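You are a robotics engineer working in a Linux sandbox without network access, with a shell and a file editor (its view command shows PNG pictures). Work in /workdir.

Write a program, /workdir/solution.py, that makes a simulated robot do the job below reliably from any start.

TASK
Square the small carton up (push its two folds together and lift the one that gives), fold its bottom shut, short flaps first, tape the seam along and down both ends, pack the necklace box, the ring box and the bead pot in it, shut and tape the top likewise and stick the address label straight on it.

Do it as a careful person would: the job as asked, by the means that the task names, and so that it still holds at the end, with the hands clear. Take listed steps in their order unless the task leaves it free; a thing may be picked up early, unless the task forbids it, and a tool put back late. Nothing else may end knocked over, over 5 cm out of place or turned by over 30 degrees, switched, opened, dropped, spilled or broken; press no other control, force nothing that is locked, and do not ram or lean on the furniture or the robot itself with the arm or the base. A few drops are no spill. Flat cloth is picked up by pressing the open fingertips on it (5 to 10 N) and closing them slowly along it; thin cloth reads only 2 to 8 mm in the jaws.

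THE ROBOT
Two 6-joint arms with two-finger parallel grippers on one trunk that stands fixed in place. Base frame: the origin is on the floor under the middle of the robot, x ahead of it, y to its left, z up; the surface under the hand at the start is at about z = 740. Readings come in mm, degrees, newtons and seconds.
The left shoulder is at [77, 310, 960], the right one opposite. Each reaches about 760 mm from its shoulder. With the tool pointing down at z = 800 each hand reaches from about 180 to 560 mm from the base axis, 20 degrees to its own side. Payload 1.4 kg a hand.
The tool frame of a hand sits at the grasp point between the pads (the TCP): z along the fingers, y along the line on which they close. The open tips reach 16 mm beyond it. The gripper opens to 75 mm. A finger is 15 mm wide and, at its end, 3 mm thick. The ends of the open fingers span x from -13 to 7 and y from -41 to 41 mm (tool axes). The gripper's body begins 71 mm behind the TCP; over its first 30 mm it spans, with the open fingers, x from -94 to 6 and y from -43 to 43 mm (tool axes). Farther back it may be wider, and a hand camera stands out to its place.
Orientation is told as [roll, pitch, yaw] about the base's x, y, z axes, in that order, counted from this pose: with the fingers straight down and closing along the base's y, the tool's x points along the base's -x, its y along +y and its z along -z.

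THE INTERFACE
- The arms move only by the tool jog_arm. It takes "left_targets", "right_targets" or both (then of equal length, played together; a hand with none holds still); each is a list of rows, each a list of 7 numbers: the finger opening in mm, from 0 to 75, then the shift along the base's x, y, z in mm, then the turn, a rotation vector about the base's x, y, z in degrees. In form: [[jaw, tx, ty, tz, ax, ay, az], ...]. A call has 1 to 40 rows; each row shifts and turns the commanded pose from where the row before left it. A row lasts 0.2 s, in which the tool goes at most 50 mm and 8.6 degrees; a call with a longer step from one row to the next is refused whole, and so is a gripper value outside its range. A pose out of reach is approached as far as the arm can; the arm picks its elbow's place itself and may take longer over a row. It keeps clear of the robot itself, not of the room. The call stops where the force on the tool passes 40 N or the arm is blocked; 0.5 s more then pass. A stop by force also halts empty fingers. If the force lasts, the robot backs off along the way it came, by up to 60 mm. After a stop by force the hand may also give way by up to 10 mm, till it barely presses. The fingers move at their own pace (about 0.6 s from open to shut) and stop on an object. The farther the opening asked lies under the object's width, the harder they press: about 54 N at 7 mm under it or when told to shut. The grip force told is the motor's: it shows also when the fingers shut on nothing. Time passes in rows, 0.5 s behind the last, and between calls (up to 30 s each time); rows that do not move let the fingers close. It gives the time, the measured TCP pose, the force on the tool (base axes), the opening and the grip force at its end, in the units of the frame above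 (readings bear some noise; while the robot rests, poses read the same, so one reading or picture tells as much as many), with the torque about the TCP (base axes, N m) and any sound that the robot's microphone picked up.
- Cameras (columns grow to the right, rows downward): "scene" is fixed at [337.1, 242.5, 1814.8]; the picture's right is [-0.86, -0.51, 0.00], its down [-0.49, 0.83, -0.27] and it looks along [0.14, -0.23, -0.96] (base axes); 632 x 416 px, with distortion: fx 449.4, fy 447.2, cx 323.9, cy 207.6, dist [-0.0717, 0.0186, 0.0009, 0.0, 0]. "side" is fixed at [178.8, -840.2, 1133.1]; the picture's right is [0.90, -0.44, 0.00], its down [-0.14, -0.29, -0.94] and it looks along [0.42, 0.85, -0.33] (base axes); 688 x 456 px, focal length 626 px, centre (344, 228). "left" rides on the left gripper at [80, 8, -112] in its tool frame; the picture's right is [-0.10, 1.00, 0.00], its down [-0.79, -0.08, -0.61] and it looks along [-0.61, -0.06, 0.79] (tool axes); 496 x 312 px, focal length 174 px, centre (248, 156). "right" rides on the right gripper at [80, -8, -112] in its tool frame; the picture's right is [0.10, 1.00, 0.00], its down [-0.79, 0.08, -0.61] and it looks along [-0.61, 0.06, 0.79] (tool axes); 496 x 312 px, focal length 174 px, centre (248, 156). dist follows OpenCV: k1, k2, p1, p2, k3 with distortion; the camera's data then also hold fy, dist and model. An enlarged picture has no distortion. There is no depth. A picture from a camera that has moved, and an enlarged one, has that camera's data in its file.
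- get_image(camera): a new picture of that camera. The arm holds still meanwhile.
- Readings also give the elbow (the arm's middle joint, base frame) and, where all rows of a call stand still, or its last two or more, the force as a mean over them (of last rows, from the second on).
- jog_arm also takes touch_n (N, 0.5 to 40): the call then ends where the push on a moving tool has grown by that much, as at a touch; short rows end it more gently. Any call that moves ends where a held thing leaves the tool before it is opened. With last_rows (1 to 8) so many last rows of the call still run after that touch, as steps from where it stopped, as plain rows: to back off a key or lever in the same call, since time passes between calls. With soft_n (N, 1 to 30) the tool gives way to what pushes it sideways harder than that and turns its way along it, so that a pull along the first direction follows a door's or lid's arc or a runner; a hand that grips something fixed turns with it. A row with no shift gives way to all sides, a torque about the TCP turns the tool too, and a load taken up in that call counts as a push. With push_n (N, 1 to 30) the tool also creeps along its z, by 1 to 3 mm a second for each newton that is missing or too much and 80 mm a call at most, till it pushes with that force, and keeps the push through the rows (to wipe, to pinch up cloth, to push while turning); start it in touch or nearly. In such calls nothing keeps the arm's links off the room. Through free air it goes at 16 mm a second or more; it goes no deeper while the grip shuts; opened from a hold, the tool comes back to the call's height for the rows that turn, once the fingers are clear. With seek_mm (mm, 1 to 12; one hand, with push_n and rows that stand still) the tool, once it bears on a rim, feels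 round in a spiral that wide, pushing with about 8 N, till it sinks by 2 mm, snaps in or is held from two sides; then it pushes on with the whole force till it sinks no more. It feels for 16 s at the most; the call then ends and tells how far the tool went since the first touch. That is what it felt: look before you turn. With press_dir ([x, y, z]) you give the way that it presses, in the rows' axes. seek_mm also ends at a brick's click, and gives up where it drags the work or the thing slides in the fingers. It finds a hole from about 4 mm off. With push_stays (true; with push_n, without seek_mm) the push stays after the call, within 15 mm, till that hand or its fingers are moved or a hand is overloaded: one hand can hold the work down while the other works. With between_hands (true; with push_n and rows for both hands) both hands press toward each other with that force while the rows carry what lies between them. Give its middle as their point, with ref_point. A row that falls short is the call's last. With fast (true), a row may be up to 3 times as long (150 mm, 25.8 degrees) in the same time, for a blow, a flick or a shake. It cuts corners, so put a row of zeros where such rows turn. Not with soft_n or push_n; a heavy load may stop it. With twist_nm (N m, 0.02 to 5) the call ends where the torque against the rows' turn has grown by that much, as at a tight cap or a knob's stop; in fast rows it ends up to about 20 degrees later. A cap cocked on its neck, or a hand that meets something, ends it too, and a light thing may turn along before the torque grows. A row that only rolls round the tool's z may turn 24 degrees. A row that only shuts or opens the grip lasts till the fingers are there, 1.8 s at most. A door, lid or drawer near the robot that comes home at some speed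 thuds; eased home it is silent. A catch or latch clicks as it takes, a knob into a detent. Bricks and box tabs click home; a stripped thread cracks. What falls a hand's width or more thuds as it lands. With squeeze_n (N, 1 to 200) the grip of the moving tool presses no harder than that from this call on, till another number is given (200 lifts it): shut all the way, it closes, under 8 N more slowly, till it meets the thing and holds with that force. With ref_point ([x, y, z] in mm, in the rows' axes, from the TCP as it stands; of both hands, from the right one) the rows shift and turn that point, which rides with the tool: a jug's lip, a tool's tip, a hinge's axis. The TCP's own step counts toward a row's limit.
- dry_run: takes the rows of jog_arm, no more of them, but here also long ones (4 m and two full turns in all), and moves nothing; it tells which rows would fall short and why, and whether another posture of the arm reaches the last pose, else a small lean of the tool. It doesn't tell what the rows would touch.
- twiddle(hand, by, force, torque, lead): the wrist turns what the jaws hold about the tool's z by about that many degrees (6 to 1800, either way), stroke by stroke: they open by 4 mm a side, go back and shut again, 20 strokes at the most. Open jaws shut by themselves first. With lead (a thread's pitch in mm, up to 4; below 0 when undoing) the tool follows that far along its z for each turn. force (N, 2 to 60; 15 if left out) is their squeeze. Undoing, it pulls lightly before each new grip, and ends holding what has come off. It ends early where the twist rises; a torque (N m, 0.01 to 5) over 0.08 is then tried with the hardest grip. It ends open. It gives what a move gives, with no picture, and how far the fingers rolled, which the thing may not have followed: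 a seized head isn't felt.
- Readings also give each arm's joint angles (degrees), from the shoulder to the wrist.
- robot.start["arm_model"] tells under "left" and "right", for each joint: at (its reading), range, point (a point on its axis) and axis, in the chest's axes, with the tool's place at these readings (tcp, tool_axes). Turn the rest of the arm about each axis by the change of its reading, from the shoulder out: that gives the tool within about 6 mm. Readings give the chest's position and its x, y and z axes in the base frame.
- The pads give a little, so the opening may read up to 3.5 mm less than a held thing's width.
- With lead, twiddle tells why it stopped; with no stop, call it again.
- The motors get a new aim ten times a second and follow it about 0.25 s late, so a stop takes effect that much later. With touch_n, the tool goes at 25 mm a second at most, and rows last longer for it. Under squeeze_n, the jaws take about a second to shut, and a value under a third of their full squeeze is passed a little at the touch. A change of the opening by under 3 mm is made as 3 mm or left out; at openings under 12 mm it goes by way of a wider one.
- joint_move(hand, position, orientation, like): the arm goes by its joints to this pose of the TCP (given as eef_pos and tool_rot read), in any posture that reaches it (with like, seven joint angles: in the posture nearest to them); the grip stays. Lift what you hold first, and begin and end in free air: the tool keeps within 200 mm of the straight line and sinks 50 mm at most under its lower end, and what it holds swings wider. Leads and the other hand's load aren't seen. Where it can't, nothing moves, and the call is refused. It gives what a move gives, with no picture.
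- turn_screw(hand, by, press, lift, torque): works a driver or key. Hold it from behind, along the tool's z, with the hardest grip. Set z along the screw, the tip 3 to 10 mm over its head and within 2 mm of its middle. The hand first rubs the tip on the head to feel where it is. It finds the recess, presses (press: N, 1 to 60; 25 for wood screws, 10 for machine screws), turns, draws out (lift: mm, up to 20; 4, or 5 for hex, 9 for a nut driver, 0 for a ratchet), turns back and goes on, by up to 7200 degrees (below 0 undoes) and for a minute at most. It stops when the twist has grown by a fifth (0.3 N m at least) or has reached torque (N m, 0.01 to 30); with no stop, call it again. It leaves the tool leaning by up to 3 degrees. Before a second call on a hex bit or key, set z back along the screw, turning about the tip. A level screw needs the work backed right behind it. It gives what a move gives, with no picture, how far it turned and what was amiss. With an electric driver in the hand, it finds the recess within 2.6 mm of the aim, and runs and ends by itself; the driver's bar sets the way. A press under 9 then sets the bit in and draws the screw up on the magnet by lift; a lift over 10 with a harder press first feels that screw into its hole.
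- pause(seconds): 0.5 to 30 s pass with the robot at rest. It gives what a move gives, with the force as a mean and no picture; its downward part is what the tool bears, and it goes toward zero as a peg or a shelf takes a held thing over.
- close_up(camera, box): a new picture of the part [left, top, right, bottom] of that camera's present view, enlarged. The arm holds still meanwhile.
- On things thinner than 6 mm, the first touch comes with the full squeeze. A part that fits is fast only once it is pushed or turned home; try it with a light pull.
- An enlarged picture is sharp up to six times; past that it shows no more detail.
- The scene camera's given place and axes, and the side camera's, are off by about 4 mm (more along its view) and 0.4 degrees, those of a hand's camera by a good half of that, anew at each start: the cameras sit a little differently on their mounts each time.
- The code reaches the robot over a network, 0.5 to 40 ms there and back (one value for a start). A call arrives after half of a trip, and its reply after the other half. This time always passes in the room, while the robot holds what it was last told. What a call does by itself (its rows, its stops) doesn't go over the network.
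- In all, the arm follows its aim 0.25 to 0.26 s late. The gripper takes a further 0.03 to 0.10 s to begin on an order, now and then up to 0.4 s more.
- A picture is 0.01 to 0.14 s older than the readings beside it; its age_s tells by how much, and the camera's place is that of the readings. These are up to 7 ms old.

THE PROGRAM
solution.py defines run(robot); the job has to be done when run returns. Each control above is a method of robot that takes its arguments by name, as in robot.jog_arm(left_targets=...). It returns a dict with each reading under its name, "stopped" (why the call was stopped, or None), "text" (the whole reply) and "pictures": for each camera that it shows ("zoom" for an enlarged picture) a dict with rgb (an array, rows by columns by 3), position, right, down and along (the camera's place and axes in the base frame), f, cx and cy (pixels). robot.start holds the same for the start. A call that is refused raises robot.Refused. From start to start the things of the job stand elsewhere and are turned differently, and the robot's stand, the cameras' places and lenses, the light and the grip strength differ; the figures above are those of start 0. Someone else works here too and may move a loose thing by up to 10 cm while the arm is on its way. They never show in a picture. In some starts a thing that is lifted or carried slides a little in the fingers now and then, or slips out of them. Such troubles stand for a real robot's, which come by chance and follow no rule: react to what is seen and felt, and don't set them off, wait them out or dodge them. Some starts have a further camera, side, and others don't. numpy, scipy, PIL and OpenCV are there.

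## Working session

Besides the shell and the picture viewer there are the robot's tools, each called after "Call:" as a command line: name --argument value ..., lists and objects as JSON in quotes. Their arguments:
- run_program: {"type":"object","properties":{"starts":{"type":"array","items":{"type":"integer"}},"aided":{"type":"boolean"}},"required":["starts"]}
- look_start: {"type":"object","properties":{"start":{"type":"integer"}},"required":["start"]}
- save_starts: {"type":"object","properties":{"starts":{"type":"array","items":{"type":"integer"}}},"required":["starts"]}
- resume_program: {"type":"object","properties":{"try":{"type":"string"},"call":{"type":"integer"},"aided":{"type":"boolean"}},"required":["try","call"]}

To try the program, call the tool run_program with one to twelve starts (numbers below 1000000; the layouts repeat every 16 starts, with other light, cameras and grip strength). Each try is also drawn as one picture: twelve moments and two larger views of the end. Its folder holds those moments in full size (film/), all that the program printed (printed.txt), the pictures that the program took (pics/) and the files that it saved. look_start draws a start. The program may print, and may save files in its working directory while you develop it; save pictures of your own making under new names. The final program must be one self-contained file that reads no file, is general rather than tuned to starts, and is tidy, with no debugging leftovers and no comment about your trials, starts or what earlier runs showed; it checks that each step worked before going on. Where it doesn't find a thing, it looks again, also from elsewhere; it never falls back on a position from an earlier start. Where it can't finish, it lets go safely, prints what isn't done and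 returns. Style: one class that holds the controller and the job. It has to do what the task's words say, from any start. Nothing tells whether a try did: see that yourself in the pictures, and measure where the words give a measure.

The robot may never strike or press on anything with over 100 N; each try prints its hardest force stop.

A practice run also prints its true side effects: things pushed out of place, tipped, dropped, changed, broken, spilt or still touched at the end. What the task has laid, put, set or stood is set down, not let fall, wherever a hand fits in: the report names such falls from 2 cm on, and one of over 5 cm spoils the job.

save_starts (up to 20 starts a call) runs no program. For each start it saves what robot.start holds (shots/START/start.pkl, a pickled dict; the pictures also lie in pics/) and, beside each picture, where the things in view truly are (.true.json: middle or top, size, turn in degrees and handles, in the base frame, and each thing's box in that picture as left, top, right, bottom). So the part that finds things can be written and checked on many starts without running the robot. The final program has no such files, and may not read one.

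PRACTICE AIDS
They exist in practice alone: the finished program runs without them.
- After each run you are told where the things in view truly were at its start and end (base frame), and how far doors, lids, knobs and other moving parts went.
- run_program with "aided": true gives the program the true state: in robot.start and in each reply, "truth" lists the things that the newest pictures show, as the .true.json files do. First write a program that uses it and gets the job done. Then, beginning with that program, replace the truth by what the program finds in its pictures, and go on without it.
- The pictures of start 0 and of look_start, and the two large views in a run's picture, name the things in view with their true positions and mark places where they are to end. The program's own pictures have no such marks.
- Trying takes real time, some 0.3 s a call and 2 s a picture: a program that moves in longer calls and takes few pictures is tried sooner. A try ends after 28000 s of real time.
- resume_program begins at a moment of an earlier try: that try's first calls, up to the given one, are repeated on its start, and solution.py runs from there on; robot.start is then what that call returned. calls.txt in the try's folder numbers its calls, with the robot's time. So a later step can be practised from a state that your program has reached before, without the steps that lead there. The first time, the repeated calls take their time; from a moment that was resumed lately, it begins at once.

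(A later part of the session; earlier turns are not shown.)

```bash
cd /workdir && cat src/20_look.py src/30_goods.py
```

```text
    # ---------------------------------------------------------------- looking

    def view(self, camera, picture):
        """Make a view of a picture: the camera's true place, colours against the table top's, the robot masked."""
        colour = np.log(cv2.GaussianBlur(picture["rgb"].astype(np.float32), (0, 0), 0.7) + 6)
        view = View(np.array(picture["position"]), np.column_stack([picture[key] for key in ("right", "down", "along")]),
                    picture["f"], vec(picture["cx"], picture["cy"]),
                    colour[..., 0] - colour[..., 1], colour[..., 1] - colour[..., 2], colour[..., 1], None)
        if camera in SIDE:
            view = self.mounted(camera, view, self.reading(camera), self.skew[camera])
        parts = []
        for hand in SIDE:
            p, R = self.pose(hand)
            own = hand_parts(self.width(hand))[:3 if hand == camera else 5]
            parts += [p + (part[:, None] + grid(*[(-5, 5)] * 3) * (1 if hand == camera else 2)).reshape(-1, 3) @ R.T for part in own]
            if hand != camera:
                parts += [point + grid(*[(-50, 50)] * 3) for point in spine(hand, joints_for(hand, p, R))]
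        free = silhouette(view, [part for part in parts if ((part - view.p) @ view.R)[:, 2].min() > 5]) == 0
        top = silhouette(view, [grid((x, x + 50), (y, y + 50), (TABLE,)) for x in range(350, 700, 50) for y in range(-650, 400, 50)
                                if (vec(x, y, TABLE) - view.p) @ view.R[:, 2] > 80]) > 0
        top &= free & (np.abs(view.red) < 0.2) & (np.abs(view.yellow - 0.05) < 0.25) & (view.light > np.log(70))
        if top.mean() > 0.08 or camera not in self.tints:
            self.tints[camera] = [np.median(channel[top if top.any() else free]) for channel in view[4:7]]
        return View(*view[:4], *(channel - tint for channel, tint in zip(view[4:7], self.tints[camera])), free)

    @staticmethod
    def mounted(hand, view, reading, skew):
        """A hand camera's view, moved from its reported place to its true one."""
        p, R = chain(hand, joints_for(hand, *reading) + skew[:6])[2:]
        change = R @ reading[1].T
        return view._replace(p=p + skew[6:9] + R @ skew[9:] + change @ (view.p - reading[0]), R=change @ view.R)

    def look(self, camera):
        return self.view(camera, self.call("get_image", camera=camera)["pictures"][camera])

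    def overview(self, point=None, size=None):
        """An undistorted picture by the scene camera: of all that it sees, or of a stretch around a point."""
        whole = self.scene["rgb"].shape[1::-1]
        box = vec(0, 0, *whole)
        if point is not None:
            local = (point - self.scene["position"]) @ np.column_stack([self.scene[key] for key in ("right", "down", "along")])
            middle = local[:2] / local[2] * self.scene["f"] + (self.scene["cx"], self.scene["cy"])
            half = np.minimum(vec(whole[0] / whole[1], 1) * self.scene["f"] * size / 2 / local[2], box[2:] / 2)
            middle = np.clip(middle, half, whole - half)
            box = np.concatenate([middle - half, middle + half])
        return self.view("scene", self.call("close_up", camera="scene", box=[int(v) for v in box])["pictures"]["zoom"])

    def viewpoints(self, hand, point, distances, heights=(50, 62, 74, 86)):
        """Ways from which the hand's camera sees a point above the fingers, with their joint angles."""
        found = []
        for distance, height, bearing, roll in product(distances, heights, range(0, 360, 20), range(0, 360, 30)):
            towards = level(bearing) * cos(height) - Z * sin(height)
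            R = axes(towards, level(roll) + Z * 0.01) @ turn(Y, 10)
            way = touch(point - towards * distance, R, 75, at=LENS)
            q = self.joints(hand, way)
            if (q > RANGE[:, 0] + 10).all() and (q < RANGE[:, 1] - 10).all() and q[2] > BEND + 25:
                found.append((way, q))
        return found

    def look_at(self, hand, point, distance, wish=lambda way: 0.0, **options):
        """Take a picture of a point with a hand, from the nearest good place."""
        here = self.joints(hand, self.way[hand])
        choices = self.viewpoints(hand, point, (distance, distance * 1.2), **options)
        for way, _ in sorted(choices, key=lambda choice: wish(choice[0]) + 0.3 * norm(choice[1] - here)):
            if self.fits(hand, way):
                self.travel(hand, way)
                return self.look(hand)
        raise Trouble(f"the {hand} hand finds no place to look from")

    def know(self, name, pose):
        """Keep a thing's pose and a block around it; None takes it off the table."""
        self.poses.pop(name, None)
        self.things.pop(name, None)
        if pose is not None:
            parts = KINDS[name].shape(pose)
            parts = parts + placed([GUN_HEAD], *pose) if name == "tape gun" else [np.vstack(parts)]
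            self.poses[name], self.things[name] = vec(*pose), [around(part, pose[2]) for part in parts]

    def sight(self, view, name, but=()):
        """A view with the mask of a thing's colour, and where neither the robot nor another thing interferes."""
        others = [(part[:, None] + grid(*[(-4, 4)] * 3)).reshape(-1, 3)
                  for other, pose in self.poses.items() if other not in (name, *but) for part in KINDS[other].shape(pose)]
        if "tape gun" in self.poses and name != "tape gun":
            others += placed([GUN_HEAD], *self.poses["tape gun"])
        known = view.free & (silhouette(view, [part for part in others if ((part - view.p) @ view.R[:, 2]).min() > 5]) == 0)
        if name in ("bead pot", "ring box", "feeder", "carton"):
            known &= silhouette(view, self.patches(view, limit=700 if name == "carton" else 1000)) > 0
        return view, KINDS[name].colour(view), known

    def patches(self, view, near=None, within=None, limit=1000):
        """Squares that cover the table top, or its part near a point, in front of a camera."""
        middles = grid(np.arange(200, limit, 20), np.arange(-900, 800, 20), (TABLE,))
        middles = middles[(middles - view.p) @ view.R[:, 2] > 40]
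        if near is not None:
            middles = middles[norm(middles[:, :2] - near[:2]) < within]
        return [middle + grid((-10, 10), (-10, 10), (0,)) for middle in middles if self.inland(middle) > 10]

    def inland(self, point):
        """How far a point lies inside the table top's outline."""
        return cv2.pointPolygonTest(self.top, (float(point[0]), float(point[1])), True)

    def find_table(self, view):
        sheet = np.stack(np.meshgrid(np.arange(0, 1300, 4.0), np.arange(-1100, 1000, 4.0), TABLE), axis=-1)[:, :, 0]
        plain = (np.hypot(view.red, view.yellow) < 0.075) & (np.abs(view.light) < 0.45) & view.free
        plain = cv2.morphologyEx((sample(view, plain, sheet) > 0.5).astype(np.uint8), cv2.MORPH_OPEN, np.ones((5, 5)))
        _, regions, stats, _ = cv2.connectedComponentsWithStats(plain)
        if len(stats) < 2:
            raise Trouble("the table isn't seen")
        self.top = cv2.convexHull(sheet[regions == 1 + stats[1:, cv2.CC_STAT_AREA].argmax()][:, :2].astype(np.float32))

    def locate(self, name, views, guess, within=0, spread=(12, 12, 6), turns=None, but=()):
        """A thing's pose in some views, looked for within a distance of a guess; and how badly it matches."""
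        kind = KINDS[name]
        sights = [self.sight(view, name, but) for view in views]
        if within:
            turns = kind.period / 2 if turns is None else turns
            region = self.patches(views[0], vec(*guess), within)
            guess = search(sights[0], kind.shape, guess, guess[2] + np.arange(-turns, turns + 1, 7.5), region)
        pose, _, misfit = fit(sights, kind.shape, guess, spread)
        return pose, misfit

    def hunt(self, name, guess, spread=(12, 12, 6)):
        """Find a thing anywhere on the table: with the scene camera, or else with the hands' cameras."""
        self.know(name, None)
        pose, misfit = self.locate(name, [self.overview()], guess, 1500, spread)
        places = sorted(product((400, 580), range(-560, 400, 180)), key=lambda place: norm(place - vec(*guess[:2])))
        while misfit > 0.4 and places:
            place = vec(*places.pop(0), TABLE)
            hand = "left" if place[1] > -100 else "right"
            self.park(OTHER[hand])
            pose, misfit = self.locate(name, [self.look_at(hand, place, 300)], [*place[:2], *guess[2:]], 200, spread)
        if misfit > 0.4:
            raise Trouble(f"the {name} isn't found")
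        self.know(name, pose)
        return pose

    def survey(self):
        """Find the table and all things on it, and learn where the hands truly are."""
        self.things["unknown"] = [Block(vec(520, 0, TABLE), np.eye(3), vec(280, 900, 75))]
        self.park(*sorted(SIDE, key=lambda hand: -SIDE[hand] * self.way[hand].p[1]))
        view = self.overview()
        self.find_table(view)
        missing = []
        for name in ("tape gun", "flat carton", "feeder", *GOODS):
            pose, misfit = self.locate(name, [view], (500, -100, 0), 1500)
            if misfit < 0.4:
                self.know(name, pose)
            else:
                missing.append(name)
        if "flat carton" in missing:
            missing.remove("flat carton")
            self.hunt("flat carton", (500, -100, 0))
        self.measure_flat()
        if not missing:
            del self.things["unknown"]
        for hand in SIDE:
            self.calibrate(hand)
        for name in missing:
            self.hunt(name, (500, -100, 0))
        self.things.pop("unknown", None)

    def measure_flat(self):
        """Measure the flat carton; the slots between its upper flaps tell which end is which."""
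        x, y, yaw = self.poses["flat carton"]
        view = self.overview(vec(x, y, TABLE) + 70 * level(yaw), 520)
        pose, misfit = self.locate("flat carton", [view], (x, y, yaw), 130, turns=30)
        if misfit > 0.15:
            pose = self.hunt("flat carton", (x, y, yaw))
            view = self.overview(vec(*pose[:2], TABLE) + 70 * level(pose[2]), 520)
        ends = [pose, vec(*pose[:2] + 140 * level(pose[2])[:2], pose[2] + 180)]
        slots = grid(np.arange(33, 48), (-105, -90, -75, 75, 90, 105), (12,))
        dark = [sample(view, view.light, placed([slots], *end)[0].reshape(-1, 6, 3)).min(axis=0).mean() for end in ends]
        pose = self.locate("flat carton", [view], ends[int(np.argmin(dark))])[0]
        self.know("flat carton", (*pose[:2], nearest(pose[2], -80)))

    def calibrate(self, hand):
        """Learn how the arm differs from its readings, from pictures of the flat carton in many postures."""
        for _ in range(3):
            pose = self.poses["flat carton"]
            choices = self.viewpoints(hand, vec(*pose[:2], TABLE) + 70 * level(pose[2]), (290, 350, 410), (38, 50, 62, 74, 86))
            choices = [choice for choice in choices if self.fits(hand, choice[0])]
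            chosen, shots = [], []
            for _ in range(min(7, len(choices))):
                chosen.append(max(choices, key=lambda choice: min(
                    [norm((choice[1] - q) * vec(0.5, 1, 1, 1, 1.5, 0.6)) for _, q in chosen] or [-abs(choice[1][5])])))
            for way, _ in sorted(chosen, key=lambda choice: choice[1][5]):
                self.travel(hand, way)
                shots.append((self.look(hand), self.reading(hand)))
            self.park(hand)
            self.measure_flat()
            skew, agreeing = self.skew_from(hand, shots)
            if agreeing >= 4 and norm(self.poses["flat carton"] - pose) < 3:
                self.skew[hand] = skew
                self.way[hand] = Way(*self.place(hand, joints_for(hand, *self.asked[hand])), 75, NONE, NONE)
                return
        raise Trouble(f"the {hand} arm can't be calibrated")

    def skew_from(self, hand, shots):
        """The skew that explains pictures of the flat carton, and how many of them agree with it."""
        parts = KINDS["flat carton"].shape(self.poses["flat carton"])

        def misses(skew):
            out = [skew / SKEW_SPREAD]
            for (view, reading), seen, weight in matches:
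                true = self.mounted(hand, view, reading, skew)
                out.append(0.3 * weight @ np.concatenate([true.p - seen.p, turn_vector(true.R @ seen.R.T)]))
            return np.concatenate(out)

        skew = np.zeros(12)
        for blurs, spread, limit in (((10, 7, 4, 2), 1.0, 0.1), ((7, 4, 2), 0.6, 0.06), ((4, 2, 1, 1), 0.6, 0.03)):
            matches = []
            for shot in shots:
                view = self.mounted(hand, *shot, skew)
                change, information, misfit = fit([self.sight(view, "flat carton")], lambda _: parts, np.zeros(6),
                                                  vec(12, 12, 12, 3, 3, 3) * spread, blurs, nudged)
                if misfit < limit:
                    matches.append((shot, nudged(view, change), np.linalg.cholesky(information).T))
            skew = least_squares(misses, skew, loss="cauchy", f_scale=1.5).x
        return skew, int((norm(misses(skew)[12:].reshape(-1, 6)) < 4).sum())

    # ---------------------------------------------------------------- handling the goods

    def grips(self, hand, name, pose, depth, tilts=range(-40, 41, 8), offsets=(0,)):
        """The ways to grip one of the goods, the best first, each with how much room it leaves."""
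        size = GOODS[name]
        others = self.others(name)
        found = []
        for yaw, tilt, offset in product(pose[2] + np.arange(0, 360, KINDS[name].period), tilts, offsets):
            way = touch(vec(*pose[:2], TABLE + size[2] - depth) - level(yaw) * offset, grasp_axes(level(yaw), tilt), size[1] + 20)
            ways = [way._replace(p=way.p + Z * height) for height in (0, 30, 70)]
            free = min(self.ease(hand, ways, others), min(self.hand_points(hand, *way[:3])[:, 2]) - TABLE + 2)
            found.append((min(free, 6) + 0.2 * min(self.ease(hand, ways), 20) - 0.03 * abs(tilt) - 0.08 * abs(offset), free, way))
        return [grip[1:] for grip in sorted(found, key=lambda grip: -grip[0])]

    def pick(self, hand, name, plan):
        """Grip one of the goods where it is seen and lift it a little; plan(pose) gives the grip and what is to follow."""
        size = GOODS[name]
        for _ in range(6):
            before = self.poses[name]
            way = plan(before)[0]
            self.travel(hand, way._replace(p=way.p + Z * 70, jaw=75))
            pose, misfit = self.locate(name, [self.look(hand)], before, 130)
            if misfit > 0.35:
                self.park(hand)
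                self.hunt(name, before)
                continue
            pose[2] = before[2] if name == "bead pot" else nearest(pose[2], before[2], KINDS[name].period)
            self.know(name, pose)
            way, sequel = plan(pose)
            if norm(way.p + Z * 70 - self.way[hand].p) > 15 or norm(turn_vector(way.R @ self.way[hand].R.T)) > 20:
                continue
            self.go(hand, way._replace(p=way.p + Z * 50))
            self.go(hand, way._replace(p=way.p + self.settle(hand, way._replace(p=way.p + Z * 30))), speed=80, rest=1)
            self.go(hand, self.shifted(hand, jaw=0), rest=5, squeeze_n=15)
            if abs(self.width(hand) - size[1] + 1) < 4:
                p, R = self.pose(hand)
                self.held[hand] = (corners(self.things[name][0]) - p) @ R
                self.know(name, None)
                self.go(hand, self.shifted(hand, Z * 12), speed=60)
                return sequel
            self.let_go(hand, 75)
            self.go(hand, self.shifted(hand, Z * 70))
        raise Trouble(f"the {name} can't be gripped")

    def shift(self, name, spots):
        """Carry one of the goods to the first spot, of those that spots(pose) gives, that suits."""
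        size = GOODS[name]
        others = self.others(name)

        def plan(hand, pose, needs=(5, 1)):
            grips = self.grips(hand, name, pose, min(22, size[2] - 7), offsets=(0, 30, -30) if size[0] > 100 else (0,))
            for need, (free, grip) in product(needs, grips[:6]):
                for goal in spots(pose) if free >= need else ():
                    T = turn(Z, goal[2] - pose[2])
                    way = Way(vec(*goal[:2], 0) + T @ (grip.p - vec(*pose[:2], 0)), T @ grip.R, size[1] + 16, NONE, NONE)
                    if self.ease(hand, [way, way._replace(p=way.p + Z * 70)], others) > need:
                        return grip, (way._replace(jaw=0), goal)
            raise Trouble(f"there is no way to move the {name}")

        hand = max(SIDE, key=lambda hand: min(self.grips(hand, name, self.poses[name], 19)[0][0], 6 if hand == "left" else 5))
        self.park(OTHER[hand])
        way, goal = self.pick(hand, name, lambda pose: plan(hand, pose))
        self.poses[name] = goal
        self.travel(hand, way._replace(p=way.p + Z * 14), upright=True)
        self.go(hand, way._replace(p=way.p + self.settle(hand, way._replace(p=way.p + Z * 8)), force=-Z), speed=30, rest=1)
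        self.let_go(hand, size[1] + 16)
        self.know(name, goal)
        self.go(hand, self.shifted(hand, Z * 70))

    def let_go(self, hand, jaw):
        self.go(hand, self.shifted(hand, jaw=jaw), rest=3, squeeze_n=200)
        self.held[hand] = np.zeros((0, 3))

    def vacant(self, name, pose, margin):
        """Whether a thing would stand well on the table and apart from all other things."""
        block = around(np.vstack(KINDS[name].shape(pose)), pose[2])
        points = block.p + grid(np.linspace(-1, 1, 7), (-1, 0, 1), (-1,)) * block.half @ block.R.T + Z * 4
        return (min(map(self.inland, points)) > 12
                and self.gap(points, self.others(name)) > margin)

    def clear_away(self, zone):
        """Put those of the goods aside that stand within 25 mm of some points on the table."""
        def in_zone(name, pose):
            return outside(zone, around(np.vstack(KINDS[name].shape(pose)), pose[2])) < 25

        for _ in range(6):
            names = [name for name in GOODS if in_zone(name, self.poses[name])]
            if not names:
                return
            name = max(names, key=lambda name: self.grips("left", name, self.poses[name], 19)[0][0])

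            def spots(pose):
                goals = list(grid(range(300, 560, 20), range(100, 460, 20), pose[2] + vec(0, -45, 45)))
                goals.sort(key=lambda goal: norm((goal - pose) * vec(1, 1, 0.3)) + 0.5 * norm(goal[:2] - (330, 120)))
                return (goal for goal in goals if not in_zone(name, goal) and self.vacant(name, goal, 32))

            self.shift(name, spots)
        raise Trouble("the goods can't be put aside")
```

```bash
cd /workdir && cat src/40_square.py src/50_carton.py src/55_pack.py
```

```text
    # ---------------------------------------------------------------- squaring the carton up

    @staticmethod
    def flat_points(pose):
        return placed([grid(np.linspace(-102, 242, 13), np.linspace(-122, 122, 9), (8,))], *pose)[0]

    @staticmethod
    def folds(pose, swing, slope=35.5):
        """The ways of squaring up: fingertips at the near fold, one at the far fold, and that fold between two of them.

        The tips slope so that, with one corner on the table, another one meets the fold between its two walls."""
        seam, Q = level(pose[2]), turn(Z, pose[2] + 90)
        R = Q @ turn(Z, -swing) @ turn(X, slope) @ DOWN @ turn(Z, -58)
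        nib, heel, upper = vec(-8, -37.5, 16), vec(7, -40.5, 16), vec(7, 37.5, 16)
        near, aside = vec(*pose[:2], TABLE) - seam * 106 - Q[:, 0] * 16, Q[:, 0] * (Q[:, 0] @ R @ (nib - upper) - 20)

        def stop(along=0.0, down=0.0, up=0.0, lean=35):
            return touch(near + Z * (up + 3.5), Q @ turn(X, -lean) @ DOWN, 0, seam * along - Z * down, vec(0, -3, 16))

        def edge(force=0.0, down=0.0, up=0.0, back=0.0):
            span = aside + seam * np.sqrt(341 ** 2 - up ** 2) + Z * (up + R[2] @ (nib - heel))
            return touch(near + span + seam * back, R, 75, -unit(span) * force - Z * down, nib)

        def notch(angle, along=0.0, down=0.0, off=NONE):
            span = aside + seam * (204 + 140 * cos(angle) + 12 * max(0, -cos(angle) / sin(angle)))
            way = touch(near + span + off + Z * (7 + 140 * sin(angle) - R[2] @ (upper - nib)), R, 75, -unit(span) * along, nib)
            return way._replace(force=way.force - Z * down, torque=way.torque + touch(NONE, R, 75, -Z * down, upper).torque)

        return stop, edge, notch

    def swing_for(self, pose, need):
        """How far the right hand has to swing round the far fold to square a carton up there; 0 if it can't."""
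        for swing in range(16, 49, 8):
            stop, edge, notch = self.folds(pose, swing)
            if (self.ease("left", [stop(), stop(lean=48), stop(up=60)], FIXED) > need and
                    self.ease("right", [edge(back=18), edge(up=50, back=18), notch(65), notch(135)], FIXED) > need):
                return swing
        return 0

    def work_place(self):
        """Poses through which the flat carton can slide to a place where both hands can square it up."""
        start = self.poses["flat carton"]
        goals = sorted(grid(range(430, 501, 10), range(-210, -69, 10), range(-92, -67, 4)),
                       key=lambda goal: norm((goal - (456, -140, -84)) * vec(1, 0.6, 2)))
        first = self.gap(self.flat_points(start), FIXED)
        for need, goal in [(3.5, start)] * bool((np.abs(start - (460, -140, -81)) <= (35, 70, 13)).all()) + list(product((7, 4), goals)):
            if self.gap(self.flat_points(goal), FIXED) < 2 * need or not self.swing_for(goal, need):
                continue
            for detour in sorted(grid((-50, 0, 50), (-50, 0, 50), (0,)), key=norm):
                path = [start + (goal - start) * s + detour * sin(180 * s) for s in np.linspace(0, 1, 13)]
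                if all(self.gap(self.flat_points(pose), FIXED) > min(first - 1, 8) for pose in path):
                    return path
        raise Trouble("there is no room to square the carton up")

    def drag(self, path):
        """Slide the flat carton through some poses, with the fingertips of both hands pressed on it."""
        half = path[len(path) // 2]
        towards = turn(Z, -half[2]) @ unit(vec(60, 300, 0) - vec(*half[:2], 0) - 70 * level(half[2]))
        lines, tools = {}, {}
        for hand, side in SIDE.items():
            spot = vec(70, 0, 0) + side * 100 * towards
            lines[hand] = [placed([spot + Z * np.interp(spot[0], (-100, 40), (6, 11))], *pose)[0] for pose in path]
            facing = unit(vec(60, 300 * side, 0) - lines[hand][0] * vec(1, 1, 0))
            tools[hand] = self.reaching(hand, [*lines[hand], lines[hand][0] + Z * 60, lines[hand][-1] + Z * 60], grasp_axes(facing, -8))

        def ways(k, up=0.0, press=0.0, pull=0.0):
            return [touch(line[k] + Z * up, tools[hand], 0, unit(line[max(k, 1)] - line[max(k, 1) - 1] + Z * 1e-3) * pull - Z * press)
                    for hand, line in lines.items()]

        self.approach(*ways(0, 60))
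        self.move(*ways(0, 12), speed=100)
        self.move(*ways(0, 0, 6), speed=30, rest=1)
        self.move(*zip(*[ways(k, 0, 6, 1.6) for k in range(len(path))]), speed=70, rest=1)
        self.move(*zip(ways(-1, 0, 4), ways(-1, 4), ways(-1, 60)), speed=100)
        self.know("flat carton", path[-1])

    def make_room(self):
        """Put the goods out of the way and slide the flat carton to the place of work."""
        for _ in range(6):
            path = self.work_place()
            goal = path[-1]
            zone = [self.flat_points(pose) for pose in path[::2]] + placed([grid((-190, -150, -110), range(-80, 81, 20), (8,))], *goal)
            zone += [disc(*TAPING[:2], radius, (TABLE + 8,)) for radius in (60, 100, 140, 175)]
            self.clear_away(np.vstack(zone))
            self.park("left")
            self.measure_flat()
            if norm(self.poses["flat carton"] - path[0]) > 8:
                continue
            if norm(goal - path[0]) < 4:
                return
            strokes = int(abs(goal[2] - path[0][2]) / 45) + 1
            self.drag(path[:int(np.ceil(12 / strokes)) + 1])
            self.park("left", "right")
            self.measure_flat()
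        raise Trouble("the flat carton can't be slid into place")

    def open_up(self, force=21):
        """Push the carton's two folds together, lift the one that gives, and bend the walls so far over that they stay square."""
        pose = self.poses["flat carton"]
        seam = level(pose[2])
        stop, edge, notch = self.folds(pose, self.swing_for(pose, 5) or self.swing_for(pose, 1))

        def span():
            return norm(self.tip("left") - self.tip("right", vec(-8, -37.5, 16)))

        self.approach(stop(up=60), edge(up=50, back=18))
        self.move(stop(up=8), edge(up=8, back=18), speed=100, rest=1)
        self.move(stop(0, 6), edge(0, 2.5, back=18), speed=25)
        self.move([stop(3, 6), stop(7, 6), stop(7, 6)], [edge(7, 2), edge(10), edge(10, up=25)], speed=35, rest=1)
        flat = span()
        self.know("carton", (*pose[:2] + 4 * seam[:2], pose[2], 90, 9, 0, 0, 0, 0, 0)); self.trace('lift', [flat])
        self.move(stop(0.8 * force, 6), edge(force, up=28), speed=60, rest=2); self.trace('peak', [span()])
        self.move([stop(11, 6), stop(7, 6)], [edge(15, up=52), notch(45, 8, 1)], speed=80, rest=1); self.trace(45, [span()])
        if not 10 < flat - span() < 45:
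            raise Trouble("the fold didn't give")
        self.know("flat carton", None)
        self.move([stop(4, 6, lean=lean) for lean in (38, 44, 48)], [notch(*step) for step in ((65, 5, 3), (88, 3.5, 5), (105, 2, 7))], speed=80); self.trace(105, [span()])
        self.go("left", [stop(lean=48), stop(lean=48)._replace(p=stop(lean=48).p - stop(lean=42).R[:, 2] * 200)])
        self.go("right", [notch(120, 0.5, 7), notch(135, 0, 7)], speed=80, rest=2); self.trace(135)
        self.go("right", [notch(120, 0, 2), notch(105, 0, 1), notch(90), notch(78, off=Z * 4), notch(78, off=Z * 60 + seam * 25)], speed=70); self.trace('free')
    # ---------------------------------------------------------------- handling the opened carton

    def frame(self):
        """The point on the table under the carton's middle, the seam's direction, and the direction across it."""
        x, y, yaw = self.poses["carton"][:3]
        return vec(x, y, TABLE), level(yaw), level(yaw + 90)

    def expect(self, **changes):
        """Note what a step should have changed on the carton."""
        names = ("x", "y", "yaw", "tilt", "skewed", "left", "right", "near", "far", "lower")
        self.know("carton", [changes.get(name, value) for name, value in zip(names, self.poses["carton"])])

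    def measure(self, skew=3.0, flaps=4.0):
        """Measure the carton with the scene camera, the hands out of its way."""
        self.park(*sorted(SIDE, key=lambda hand: -self.way[hand].p[2]))
        guess = self.poses["carton"]
        view = self.overview(vec(*guess[:2], TABLE + 100), 620)
        pose, misfit = self.locate("carton", [view], guess, 140, (12, 12, 5, 0, skew, *[flaps] * 4, 0), turns=30)
        self.know("carton", pose)
        return misfit

    def tip_up(self, goal, lower):
        """Pinch the near upper flap of the carton that lies on its side, and stand the carton on its far end."""
        x, y, yaw, _, skewed = self.poses["carton"][:5]
        start, end = vec(x, y, TABLE + 73), vec(*goal[:2], TABLE + 52 + 70 * cos(lower))

        def pinch(slant, angle=0.0, jaw=0.0, back=0.0, up=0.0):
            share = angle / 90
            seam = level(yaw + (goal[2] - yaw) * share)
            across, T = np.cross(Z, seam), turn(-seam, angle)
            middle = vec(*(start + (end - start) * share)[:2], TABLE + up + (start[2] - TABLE) * cos(angle) + (end[2] - TABLE) * sin(angle))
            point = middle + T @ (-across * (102 + back) + Z * (72 + 0.1 * back) - seam * 20)
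            return touch(point, turn(-seam, angle + slant * (1 - share)) @ axes(cos(60) * across + sin(60) * seam, across), jaw, at=vec(0, 0, 12))

        slant = max(range(15, 37, 3), key=lambda slant: min(self.ease("left", [pinch(slant), pinch(slant, back=50)]), 7))
        pinch = partial(pinch, slant)
        self.travel("left", pinch(0, 50, 50))
        self.go("left", pinch(0, 50), speed=100, rest=1)
        self.go("left", pinch(0), rest=4)
        if self.width("left") < 1:
            raise Trouble("the flap wasn't caught")
        self.go("left", [pinch(angle, up=np.interp(angle, (0, 20, 90), (10, 25, 20))) for angle in range(0, 91, 15)], speed=120)
        self.go("left", pinch(90)._replace(force=-2 * Z), speed=30, rest=2)
        self.expect(x=goal[0], y=goal[1], yaw=goal[2], tilt=0, skewed=-skewed, left=0, right=0, near=0, far=0, lower=lower)
        self.go("left", pinch(90, 50), rest=2)
        self.go("left", pinch(90, 50, 70))

    def rim(self):
        """The middle of the carton's upper face, once that is shut."""
        return self.frame()[0] + Z * (106.5 + 69 * cos(self.poses["carton"][-1]))

    def fold_short(self):
        """Fold both short flaps in, so far that they stay there."""
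        middle, seam, across = self.rim() - Z * 7, *self.frame()[1:]

        def ways(angle, force=0.0, up=0.0):
            for side, lean, tilt in ((1, 30, 20), (-1, 3, 32)):
                R = axes(turn(seam, tilt) @ (-Z * cos(lean) + side * seam * sin(lean)), -across)
                along, onto = side * seam * sin(angle) + Z * cos(angle), side * seam * cos(angle) - Z * sin(angle)
                point = middle - side * (seam * 101.7 + across * 14) + along * (58 if force else 55) - onto * 3 + Z * up
                yield touch(point, R, 36, onto * force, at=vec(0, -18 * np.sign(side * R[:, 1] @ seam), 16))

        self.approach(*ways(-15, up=60))
        self.move(*ways(-15), speed=100, rest=1)
        steps = ((0, 1), (10, 3.5), (20, 5.5), (30, 6), (45, 6), (60, 6), (75, 6), (90, 6), (105, 5), (118, 5), (128, 6))
        self.move(*zip(*[ways(*step) for step in steps]), speed=40, rest=1)
        self.move(*zip(*[ways(angle) for angle in (120, 100, 80, 60, 40)], ways(30, up=50)), speed=80)
        self.expect(left=72, right=72, skewed=0)

    def fold_long(self):
        """Pinch each long flap and fold it over the short ones, which the right hand holds down at first."""
        middle, seam, across = self.rim(), *self.frame()[1:]

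        def hold(up, aside=12):
            return touch(middle - across * aside + Z * up, axes(turn(seam, 33) @ -Z, -across), 75)

        def pinch(side, angle, jaw=0.0, down=0.0, twist=0.0, back=0.0):
            T, forward = turn(seam, side * angle), -Z * cos(72) + seam * sin(72)
            point = middle - Z * 3.5 + side * across * 70 - seam * 82 + T @ (Z * 54 + side * across * 2 - forward * back)
            way = touch(point, T @ axes(forward, -Z), jaw, -Z * down, at=vec(0, 0, 12))
            return way._replace(torque=way.torque + side * seam * twist)

        self.approach(pinch(1, 0, 45, back=60), hold(110))
        self.move(pinch(1, 0, 45), hold(-10), speed=100, rest=1)
        for side in (1, -1):
            self.go("left", pinch(side, 0), rest=3)
            if self.width("left") < 1:
                raise Trouble("the flap wasn't caught")
            self.go("left", [pinch(side, angle, 0, 7, twist) for angle, twist in ((0, 0), (15, 0.3), (30, 0.15), (45, 0))], speed=60, spin=30)
            if side == 1:
                self.go("right", hold(110, 30))
                self.park("right")
            self.go("left", [pinch(side, angle, 0, 5) for angle in (60, 84)], speed=60, spin=30, rest=2)
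            self.go("left", [pinch(side, 60, 0, 3), pinch(side, 42)])
            self.go("left", pinch(side, 42, 34), rest=1)
            self.go("left", pinch(side, 42, 34, back=45))
            if side == 1:
                self.go("left", [pinch(-1, 0, 45, back=45), pinch(-1, 0, 45)], speed=120, rest=1)
        self.expect(left=85, right=85, near=36, far=36)

    def carry(self, path, force):
        """Press two fingertips on the carton's ends and take the axle between them through some points, each with a yaw."""
        body = np.vstack(hand_parts(0)) - TIP
        body = body[body[:, 2] < 0] / norm(body[body[:, 2] < 0])[:, None]

        def way(hand, R, point, yaw, gap=0.0, force=0.0):
            inward, R = level(yaw) * SIDE[hand], turn(Z, yaw) @ R
            return touch(point - inward * (103.5 + gap), R, 0, inward * force, max(TIPS, key=lambda at: inward @ R @ at))

        def tool(hand):
            def slope(R):           # by how many degrees the hand keeps off the wall
                return -np.degrees((SIDE[hand] * body @ R[0]).max())

            def merit(R):
                ways = [way(hand, R, *path[k], 20) for k in (0, len(path) // 2, -1)]
                low = min(self.hand_points(hand, *way[:3])[:, 2].min() for way in ways) - TABLE
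                return min(self.ease(hand, ways, self.others("carton")), low - 8, slope(R))

            options = [axes(level(90 - 90 * SIDE[hand] + swing) * cos(pitch) - Z * sin(pitch), Z) @ turn(Z, roll)
                       for swing, pitch, roll in product(range(-60, 31, 6), (15, 25, 35, 45), range(0, 360, 15))]
            return max((R for R in options if slope(R) > 4), key=merit)

        tools = {hand: tool(hand) for hand in SIDE}

        def ways(*where):
            return [way(hand, R, *where) for hand, R in tools.items()]

        self.approach(*ways(*path[0], 22))
        self.move(*ways(*path[0], 8), speed=80)
        self.move(*ways(*path[0], 0, force), speed=30, rest=1)
        self.move(*zip(*[ways(*step, 0, force) for step in path]), speed=50, rest=1)
        self.move(*zip(ways(*path[-1]), ways(*path[-1], 22)), speed=70)

    def slide(self, goal):
        """Slide the standing carton to a place."""
        height = self.rim()[2] - 55
        self.carry([(vec(x, y, height) - 25 * level(yaw + 90), yaw) for x, y, yaw in np.linspace(self.poses["carton"][:3], goal, 5)], 5)
        self.expect(x=goal[0], y=goal[1], yaw=goal[2])

    def roll_over(self):
        """Lift the carton, which stands on its open flaps, by an axle near its front, and let it swing down on its back."""
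        middle, _, across = self.frame()
        yaw = self.poses["carton"][2]
        path = ((-43, 118), (-43, 140), (-43, 160), (-20, 162), (5, 157), (30, 147), (50, 134), (63, 120), (65, 113))
        self.carry([(middle + across * forward + Z * up, yaw) for forward, up in path], 8)
        self.know("carton", (*(middle + across * 70)[:2], yaw, 90, 0, 90, 90, 90, 90, 0))

    def pack(self, name):
        """Set one of the goods on the carton's floor with the right hand; the left one brings it within reach."""
        size, stow = GOODS[name], STOWAGE[name]

        def grip(pose):
            return self.grips("right", name, pose, stow.depth, (stow.tilt,), (stow.offset,))[0]

        def spots(pose):
            goals = grid(range(300, 481, 20), range(-20, 121, 20), pose[2] + np.arange(-90, 91, 30))
            goals = sorted(goals, key=lambda goal: norm((goal - (380, 35, pose[2])) * vec(1, 1, 0.2)))
            return (goal for goal in goals if self.vacant(name, goal, 25) and grip(goal)[0] > 8)

        if grip(self.poses[name])[0] < 4:
            self.shift(name, spots)
        self.park("left")
        self.pick("right", name, lambda pose: (grip(pose)[1], None))
        middle, seam, across = self.frame()

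        def way(up, aside, lean, jaw=0.0):
            point = middle + seam * (stow.along - stow.side * stow.offset) + across * aside + Z * (8 + size[2] - stow.depth + up)
            return touch(point, grasp_axes(stow.side * seam, stow.tilt, stow.side * lean), jaw)

        path = ((192, 8, 16), (140, 8, 10), (90, 0.3 * stow.across, 2), (38, 0.4 * stow.across, 0),
                *((up, stow.across, stow.lean) for up in (33, 8)))
        self.travel("right", way(*path[0]), upright=True); self.trace('over')
        self.go("right", [way(*step) for step in path], speed=70, rest=1); self.trace('in')
        self.go("right", way(0, *path[-1][1:])._replace(force=-Z), speed=30, rest=1); self.trace('down', self.tip('right')-self.way['right'].p-self.way['right'].R@TIP)
        self.let_go("right", size[1] + 9)
        self.go("right", [way(*step, size[1] + 9) for step in path[::-1]], speed=90)
```

```bash
cd /workdir && cat src/60_tape.py src/90_dev.py dev/e43.py tools/fake.py pics.sh
```

```text
    # ---------------------------------------------------------------- the tape gun
    # Its frame lies in the roller: x forward, y along the roller, z up as it is used. A grip is the tool's pose in it.

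    @staticmethod
    def gun_frame(pose, up=0.0):
        """The frame of the gun that lies on its side."""
        Q = turn(Z, pose[2])
        return vec(*pose[:2], TABLE + 29 + up) + Q @ vec(142, -52, 0), np.column_stack([Q[:, 0], -Z, Q[:, 1]])

    @staticmethod
    def gun_grip(slant, side):
        """A grip across the handle, with the camera on the roll's side (1) or away from it (-1)."""
        return vec(-192, 9, 30), axes(vec(sin(slant), cos(slant), 0), side * X)

    @staticmethod
    def gun_way(grip, roller, G, push=NONE, weight=4.7, jaw=0.0):
        """The way that brings the gun's frame to a pose, bears its weight and pushes with the roller."""
        p = roller + G @ grip[0]
        torque = np.cross(roller - p, push) + np.cross(roller + G @ vec(-130, 0, 45) - p, weight * Z)
        return Way(p, G @ grip[1], jaw, push + weight * Z, torque / 1000)

    def gun_ease(self, grip, *poses):
        return self.ease("right", [self.gun_way(grip, *self.gun_frame(pose, up), jaw=55) for pose in poses for up in (0, 70)],
                         self.others("tape gun"))

    def lift_gun(self, plan):
        """Grip the gun where it is seen and lift it; plan(pose) gives the grip."""
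        for _ in range(5):
            before = self.poses["tape gun"]
            self.travel("right", self.gun_way(plan(before), *self.gun_frame(before, 80), weight=0, jaw=75))
            pose, misfit = self.locate("tape gun", [self.look("right")], before, 130, turns=30)
            if misfit > 0.3:
                self.park("right")
                self.hunt("tape gun", before)
                continue
            self.know("tape gun", pose)
            if norm(pose - before) > 15:
                continue
            way = self.gun_way(plan(pose), *self.gun_frame(pose), weight=0, jaw=55)
            self.go("right", way._replace(p=way.p + self.settle("right", way._replace(p=way.p + Z * 35))), speed=80, rest=1)
            self.go("right", self.shifted("right", jaw=0), rest=4)
            if abs(self.width("right") - 22) < 4:
                (roller, G), (p, R) = self.gun_frame(pose), self.pose("right")
                self.grip = (p - roller) @ G, G.T @ R
                self.held["right"] = (np.vstack([corners(block) for block in self.things["tape gun"]]) - p) @ R
                self.know("tape gun", None)
                self.go("right", self.gun_way(self.grip, *self.gun_frame(pose, 30)), speed=60)
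                return pose
            self.let_go("right", 55)
            self.go("right", self.shifted("right", Z * 80))
        raise Trouble("the tape gun can't be gripped")

    def lay_gun(self, pose):
        self.travel("right", self.gun_way(self.grip, *self.gun_frame(pose, 30)))
        self.go("right", self.gun_way(self.grip, *self.gun_frame(pose, 10)), speed=60)
        self.go("right", self.gun_way(self.grip, *self.gun_frame(pose), weight=1), speed=25, rest=1)
        self.let_go("right", 55)
        self.know("tape gun", pose)
        self.go("right", self.shifted("right", Z * 80))

    def turn_gun(self, goal):
        """Lay the gun down in another pose; goal(pose) gives it."""
        self.lay_gun(goal(self.lift_gun(lambda pose: max(
            (self.gun_grip(slant, -1) for slant in range(10, 41, 5)), key=lambda grip: min(self.gun_ease(grip, pose, goal(pose)), 7)))))

    def take_gun(self):
        """Take the gun up as it is held for taping; if the wrist can't turn that far, turn the gun first."""
        grip = self.gun_grip(17, 1)

        def handy(pose):
            self.gun_home = pose if self.gun_home is None else self.gun_home
            changes = sorted(grid((0, -25, -50), (0, 25, -25), range(-60, 61, 5)), key=norm)
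            goals = [vec(*(pose[:2] + 50 * (level(pose[2] + change[2]) - level(pose[2]))[:2] + change[:2]), pose[2] + change[2]) for change in changes]
            return max(goals, key=lambda goal: min(self.gun_ease(grip, goal), 9))

        if self.gun_ease(grip, self.poses["tape gun"]) < 3:
            self.turn_gun(handy)
        return self.lift_gun(lambda _: grip)

    def tape_seam(self):
        """Lay the tape up the right end, along the seam and down the left end, while the left hand holds the carton."""
        middle, seam, across = self.rim(), *self.frame()[1:]
        aside = 0.0

        def gun(along, up, pitch, push=0.0, down=0.0):
            G = np.column_stack([seam * cos(pitch) - Z * sin(pitch), across, seam * sin(pitch) + Z * cos(pitch)])
            return self.gun_way(self.grip, middle + seam * along + across * aside + Z * up, G, seam * push - Z * down)

        def run(*step, left=None, speed=40, cam=0):
            """Move the gun; gives where the roller has got to, and steers it back to the seam."""
            nonlocal aside
            self.move(left, gun(*step), speed=speed, rest=1)
            p, R = self.pose("right")
            along, off, up = (p - R @ self.grip[1].T @ self.grip[0] - middle) @ np.column_stack([seam, across, Z])
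            aside = np.clip(aside - 0.4 * off, -10, 10); self.note_tape(f'{step} {aside:.1f}', vec(along, off, up), cam)
            return along, up

        def hold(up, jaw, down=0.0, brace=0.0, off=0.0, lean=0.0):
            R = turn(seam, -lean) @ axes(seam * sin(41) - Z * cos(41), -seam)
            return touch(middle + seam * 10 + across * off + Z * up, R, jaw, seam * brace - Z * down)

        def beside(up, down=0.0, brace=0.0):
            R = turn(seam, -44) @ turn(across, -28) @ turn(Z, -21) @ axes(-Z, -seam)
            return touch(middle - seam * 28 + across * 52 + Z * up, R, 0, seam * brace - Z * down)

        self.approach(hold(85, 75, off=11, lean=14), gun(155, -52, 92))
        self.go("left", [hold(59, 75, off=11, lean=14), hold(59, 75, lean=14), hold(46, 75),      # one finger outside each flap
                         hold(20, 75, 6), hold(12, 50, 8), hold(0, 40, 15)], speed=50, rest=2)
        run(135, -52, 92)
        run(122, -52, 92)
        run(115.5, -52, 92, speed=25)
        run(115.5, -52, 92, -5, left=hold(0, 40, 15, 2), cam=1)
        run(115.5, -18, 90, -5, -1)
        for up, push in ((-9, 4.5), (-3, 3.5), *((up, 2.5) for up in range(2, 29, 4))):
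            if run(115.5, up, 88, -push, -1, left=hold(0, 40, 15, 0.4 * push))[0] < 106:
                break
        aside = 0.0
        run(98, 12, 88, -1, 7, left=hold(0, 40, 15, 1))
        run(60, 12, 88, -1, 8, cam=1)
        self.go("left", [hold(0, 40), hold(30, 40), beside(30)], speed=100)
        self.go("left", [beside(5), beside(0, 14)], speed=40, rest=1)
        for along, pitch in ((30, 79), (0, 70), (-30, 59), (-55, 50)):
            run(along, 12, pitch, -1, 9)
        reached = run(-74, 12, 36, -1, 7, cam=1)[0]
        for along in range(-82, -140, -5):
            reached, up = run(along, 12, 36, -1, 6 if reached > -92 else 4.5)
            if up < 6:
                break
        aside = 0.0
        run(-115.5, -12, 36, 1.5, 1)
        run(-115.5, -14, 36, 6.5, 1, left=beside(0, 14, -2.5))
        run(-115.5, -33, 38, 6.5, 1)
        run(-115.5, -52, 42, 6.5, 1, cam=1)
        run(-115.5, -52, 55, 5, 1)
        run(-115.5, -52, 55, left=beside(0, 14))
        run(-145, -52, 55, cam=1)
        self.go("left", [beside(0), beside(40)], speed=100)
        self.expect(left=90, right=90, near=90, far=90)
        self.park("left")


# ======================================================================== development only
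import os, pickle, json
np.set_printoptions(precision=1, suppress=True, linewidth=170)
_log = open('log.txt', 'w')
def log(*a): print(*a, file=_log, flush=True)
class _P(pickle.Pickler):
    def persistent_id(self, o):
        if isinstance(o, type) and globals().get(o.__name__) is o and o.__module__ == Packer.__module__: return o.__name__
class _U(pickle.Unpickler):
    def persistent_load(self, n): return globals()[n]
VERBOSE = [False]
class Dev(Packer):
    def __init__(self, robot):
        self.n = 0; self.truth = {}; self.cams = dict(robot.start.get('pictures') or {})
        if 'scene' not in self.cams: robot.start['pictures']={'scene':None}
        super().__init__(robot); self.note(robot.start); self.shots=[]
    def note(self, r):
        for t in r.get('truth') or []: self.truth[t['name']] = dict(t, n=self.n)
    def call(self, name, **kw):
        self.n += 1; r = super().call(name, **kw); self.note(r)
        if name == 'get_image': self.cams[kw['camera']] = r['pictures'][kw['camera']]
        if name == 'jog_arm':
            for l in r['text'].split('\n'):
                if l and not l.startswith(('time_s', 'left_', 'right_', 'chest', 'truth', 'stops so far')) and 'joints allow' not in l: log(f'   !#{self.n}', l[:230])
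        return r
    def move(self, left=None, right=None, **kw):
        for h, ws in (('left', left), ('right', right)):
            for w in ([] if ws is None else [ws] if isinstance(ws, Way) else ws):
                q = self.joints(h, w); sl = leeway(h, q)
                if sl < 1.5: log(f'   IK#{self.n+1}', h, w.p, q, round(sl, 1))
        try: return super().move(left, right, **kw)
        finally:
            if VERBOSE[0]: self.show(hands=[h for h, w in (('left', left), ('right', right)) if w is not None])
    def show(self, tag='', hands=SIDE):
        for h in hands:
            p, R = self.pose(h); w = self.way[h]
            log(f"#{self.n} {tag} {h[0]} tip={self.tip(h)} err={p+R@TIP-w.p-w.R@TIP} dr={np.linalg.norm(turn_vector(R@w.R.T)):.1f} F={-np.array(self.read[h+'_ft_force'])} want={w.force} w={self.read[h+'_width']} q={joints_for(h,*self.reading(h)).round()}")
    def pic(self, cam): return self.call('get_image', camera=cam)['pictures'][cam]
    def peek(self, cam, P, size):
        if cam not in self.cams: self.pic(cam)
        c = self.cams[cam]; d = P - c['position']; z = d @ c['along']; u = c['cx'] + c['f'] * (d @ c['right']) / z; v = c['cy'] + c['f'] * (d @ c['down']) / z
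        k = c['f'] * size / 2 / z; H, W = c['rgb'].shape[:2]
        return self.call('close_up', camera=cam, box=[int(max(0, u - k * W / H)), int(max(0, v - k)), int(min(W, u + k * W / H)), int(min(H, v + k))])['pictures']['zoom']
    def ang(self):
        T = self.truth; g = lambda n: T.get('small carton ' + n, {}).get('now'); c = T.get('small carton', {})
        return f"c={c.get('centre')} yaw={c.get('yaw')} tilt={c.get('tilt')} wall={g('left wall')} bot(lrfb)={[g(x+' bottom flap') for x in ('left','right','front','back')]} top={[g(x+' top flap') for x in ('left','right','front','back')]}"
    def save(self, name, **kw):
        _P(open(f'/workdir/ck/{name}.pkl', 'wb')).dump(({k: v for k, v in self.__dict__.items() if k not in ('robot', 'last')}, kw)); log('CHECKPOINT', name, os.path.basename(os.getcwd()), self.n)
    def restore(self, name):
        d, kw = _U(open(f'/workdir/ck/{name}.pkl', 'rb')).load(); self.__dict__.update(d); return kw
    def true_frame(self):
        """centre of the wall ring, seam direction (left wall to right wall), direction to the top flaps"""
        T = {k[13:]: np.array(t['centre']) for k, t in self.truth.items() if k.startswith('small carton') and 'centre' in t and t['n'] == self.n}
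        P = {k[13:]: np.array(t['pivot']) for k, t in self.truth.items() if k.endswith('flap') and t['n'] == self.n}
        M = {'': (0, 0, -71.7), 'back wall': (0, 0, 71.7), 'left wall': (-101.7, 0, 0), 'right wall': (101.7, 0, 0)}
        a = [M[k] for k in M if k in T]; b = [T[k] for k in M if k in T]
        for k, p in P.items():
            s, e, _ = k.split(); m = M['' if s == 'front' else s + ' wall']; a.append((m[0], (47 if s in ('left', 'right') else 50.5) * (1 if e == 'top' else -1), m[2])); b.append(p)
        a, b = np.array(a, float), np.array(b, float); R = Rotation.align_vectors(b - b.mean(0), a - a.mean(0))[0].as_matrix()
        return b.mean(0) - R @ a.mean(0), R[:, 0], R[:, 1]
    def wall(self, P):
        self.peek('side' if 'side' in self.cams else 'scene', P, 350); return self.truth['small carton left wall']['now']
    def at_wall(self, o, ex, z=-40):
        P = o - ex * 104 + Z * z; R = axes(-Z * cos(20) + ex * sin(20), -ex)
        self.move(self.swing('left', touch(P - ex * 40 + Z * 40, R, 75))); self.pic('left'); self.peek('left', P, 160)
    def raw(self, P, size, cam='scene'):
        return self.peek(cam, P, size)
    def off(self):
        """scene frame less true frame, from the flat carton"""
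        t = self.truth.get('small carton'); p = self.poses['flat carton']
        self.offset = (vec(*t['centre'][:2], 0), p - vec(*t['centre'][:2], t['yaw']))
    def true(self, name):
        t = self.truth[name]; o, d = self.offset
        return o + turn(Z, d[2]) @ (vec(*t['centre']) - o) + vec(*d[:2], 0), t.get('yaw', 0) + d[2]
    def overview(self, *a):
        v = super().overview(*a); self.last = v; return v
    def look(self, cam):
        v = super().look(cam); self.last = v; return v
    def trace(self, tag, *a):
        self.peek('side' if 'side' in self.cams else 'scene', self.frame()[0] + Z * 100, 450)
        log(tag, self.ang().split(' bot')[0], [(round(norm(self.asked[h][0]-self.reading(h)[0])), round(norm(vec(*self.read[h+'_ft_force'])))) for h in SIDE], *[np.array(x) for x in a])
    def note_tape(self, tag, r, cam):
        F = -vec(*self.read['right_ft_force']) - 4.7 * Z; _, ex, f = self.frame(); a = ''
        if cam: self.peek('side' if 'side' in self.cams else 'scene', self.rim() + ex * r[0] * .6, 330); a = self.ang(); a = a[:a.index(' tilt')] + a[a.index(' bot'):] ; a = a[:a.index(' top')] if self.poses['carton'][-1] < 45 else a
        if cam: t=self.truth['red tape gun']; p,R=self.pose('right'); G=R@self.grip[1].T; o=p-G@self.grip[0]; B=np.column_stack([ex,f,Z]); a+=f" gun err c {(self.true('red tape gun')[0]-o-G@vec(-142,0,52))@B} axis tilt {t['tilt']} want {np.degrees(np.arccos(-G[2,1])):.1f}" if t['n']==self.n else ''
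        log(f'#{self.n}', tag, r, 'F', vec(F @ ex, F @ f, F[2]), a)
    def tpose(self):
        """the carton's true pose in the scene frame: centre, yaw, direction to its top flaps"""
        p, ex, up = self.true_frame(); o, d = self.offset; T = turn(Z, d[2])
        return o + T @ (p - o) + vec(*d[:2], 0), nearest(heading(T @ ex), -60, 180), T @ up
    def check(self, tag, keep=True):
        try: t = self.tpose()
        except Exception as e: t = (NONE, 0, NONE)
        a = self.ang(); log(f'#{self.n} {tag} seen', self.poses['carton'], '| true', t[0], round(t[1], 1), t[2], a[a.index('wall='):])
        if keep:
            v = self.last; pickle.dump((tuple(v._replace(red=v.red.astype(np.float16), yellow=v.yellow.astype(np.float16), light=v.light.astype(np.float16))), dict(self.poses), t, dict(self.truth), self.top), open(f'v{self.n:03d}_{tag}.pkl', 'wb'))
    def measure(self, *a, **k):
        m = super().measure(*a, **k); self.check(f'm{int(m*100):02d}'); return m
def start_no(): return os.getcwd().split('start')[-1]
def run(robot):
    import traceback
    c = Dev(robot)
    try: main(c, start_no())
    except Exception as e: log(*[f'{f.name}:{f.lineno}' for f in traceback.extract_tb(e.__traceback__)], repr(e)[:300]); print('FAILED', repr(e)[:150])
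def main(c,n):
    c.restore('upright'+n)
    for g in GOODS:
        c.pack(g); c.look('right'); t=c.true(g); o,ex,f=c.frame(); assert c.measure(1,4)<.2; o,ex,f=c.frame(); d=t[0]-o; log(g,vec(d@ex,d@f,d[2]),t[1],c.truth[g]['tilt'])
    c.save('packed'+n)
    c.fold_short(); c.measure(2,10); c.save('tshort'+n); c.fold_long(); c.measure(2,10); c.save('tlong'+n)
    c.slide(TAPING); c.measure(2,10); p=c.take_gun(); c.save('tgun'+n,p=p); c.tape_seam(); c.lay_gun(p); c.measure(1,1); c.save('shut'+n)
exec(open('/workdir/tools/env.py').read())
import pickle, json, time
class FakeRobot:
    def __init__(s,n):
        s.start=pickle.load(open(f'/workdir/shots/{n}/start.pkl','rb')); s.r={k:v for k,v in s.start.items() if k!='pictures'}; s.n=0; s.rows=0
    def jog_arm(s,left_targets=None,right_targets=None,**kw):
        s.n+=1
        for h,rows in (('left',left_targets),('right',right_targets)):
            if rows is None: continue
            assert 1<=len(rows)<=40
            p=np.array(s.r[h+'_eef_pos'],float); R=Rotation.from_euler('xyz',s.r[h+'_tool_rot'],degrees=True).as_matrix()
            for r in rows:
                assert norm(vec(*r[1:4]))<=50 and norm(vec(*r[4:]))<=8.6 and 0<=r[0]<=75,r
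                p=p+r[1:4]; R=turn(r[4:])@R
            s.r[h+'_eef_pos']=p; s.r[h+'_tool_rot']=Rotation.from_matrix(R).as_euler('xyz',degrees=True); s.r[h+'_width']=max(rows[-1][0],getattr(s,'thick',0))
        s.rows+=len(left_targets or right_targets)
        return dict(s.r,text='',stopped=None)
class Fake(Packer):
    def __init__(s,n):
        super().__init__(FakeRobot(n)); d=json.load(open(f'/workdir/shots/{n}/pics/000_scene.true.json')); s.T={t['name']:t for t in (d if isinstance(d,list) else d['things'])}
        for cam in ('side','left','right'):
            try: d=json.load(open(f'/workdir/shots/{n}/pics/000_{cam}.true.json'))
            except Exception: continue
            for t in (d if isinstance(d,list) else d['things']): s.T.setdefault(t['name'],t)
        s.top=np.array([[250,-800],[1000,-800],[1000,560],[250,560]],np.float32)
        P=lambda k:(*s.T[k]['centre'][:2],s.T[k]['yaw'])
        for k,name in (('red tape gun','tape gun'),('small carton','flat carton'),*[(g,g) for g in GOODS]):
            if k in s.T: s.know(name,P(k))
            elif name=='tape gun': s.know(name,(520,-520,5))
            elif name=='flat carton': s.know(name,{8:(475,-180,-90),11:(419,-271,-63)}[n])
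            else: print('   missing',k)
        x,y,yaw=P('address label'); s.label=(x,y,yaw); s.know('feeder',(*(vec(x,y,0)-38*level(yaw-90))[:2],yaw)); s.gun_home=s.poses.get('tape gun'); s.least=99
    def trace(s,*a): pass
    def look(s,c): return None
    def overview(s,*a): return None
    def locate(s,name,views,guess,*a,**k): return vec(*guess),0.05
    def measure_flat(s): pass
    def pick(s,hand,name,plan):
        s.robot.thick=GOODS[name][1]-1; r=super().pick(hand,name,plan); s.robot.thick=0; return r
    def move(s,left=None,right=None,**kw):
        for h,ws in (('left',left),('right',right)):
            for w in ([] if ws is None else [ws] if isinstance(ws,Way) else ws):
                q=s.joints(h,w); sl=leeway(h,q); s.least=min(s.least,sl)
                if sl<1.5: print(f'   IK',h,w.p,q,round(sl,1))
        return super().move(left,right,**kw)
class _U(pickle.Unpickler):
    def persistent_load(self, n): return globals()[n]
def restored(name,n=2):
    c=Fake(n); d,kw=_U(open(f'/workdir/ck/{name}.pkl','rb')).load(); c.__dict__.update(d); c.robot.r=dict(c.read); return c
#!/bin/bash
# pics.sh cols scale [grep pattern] [run]
cd /workdir; R=${4:-$(./last.sh)}; python3 tools/mont.py view/a.png $1 $2 $(ls $R/pics/*.png | grep -v /000_ | grep -E "${3:-.}")
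```

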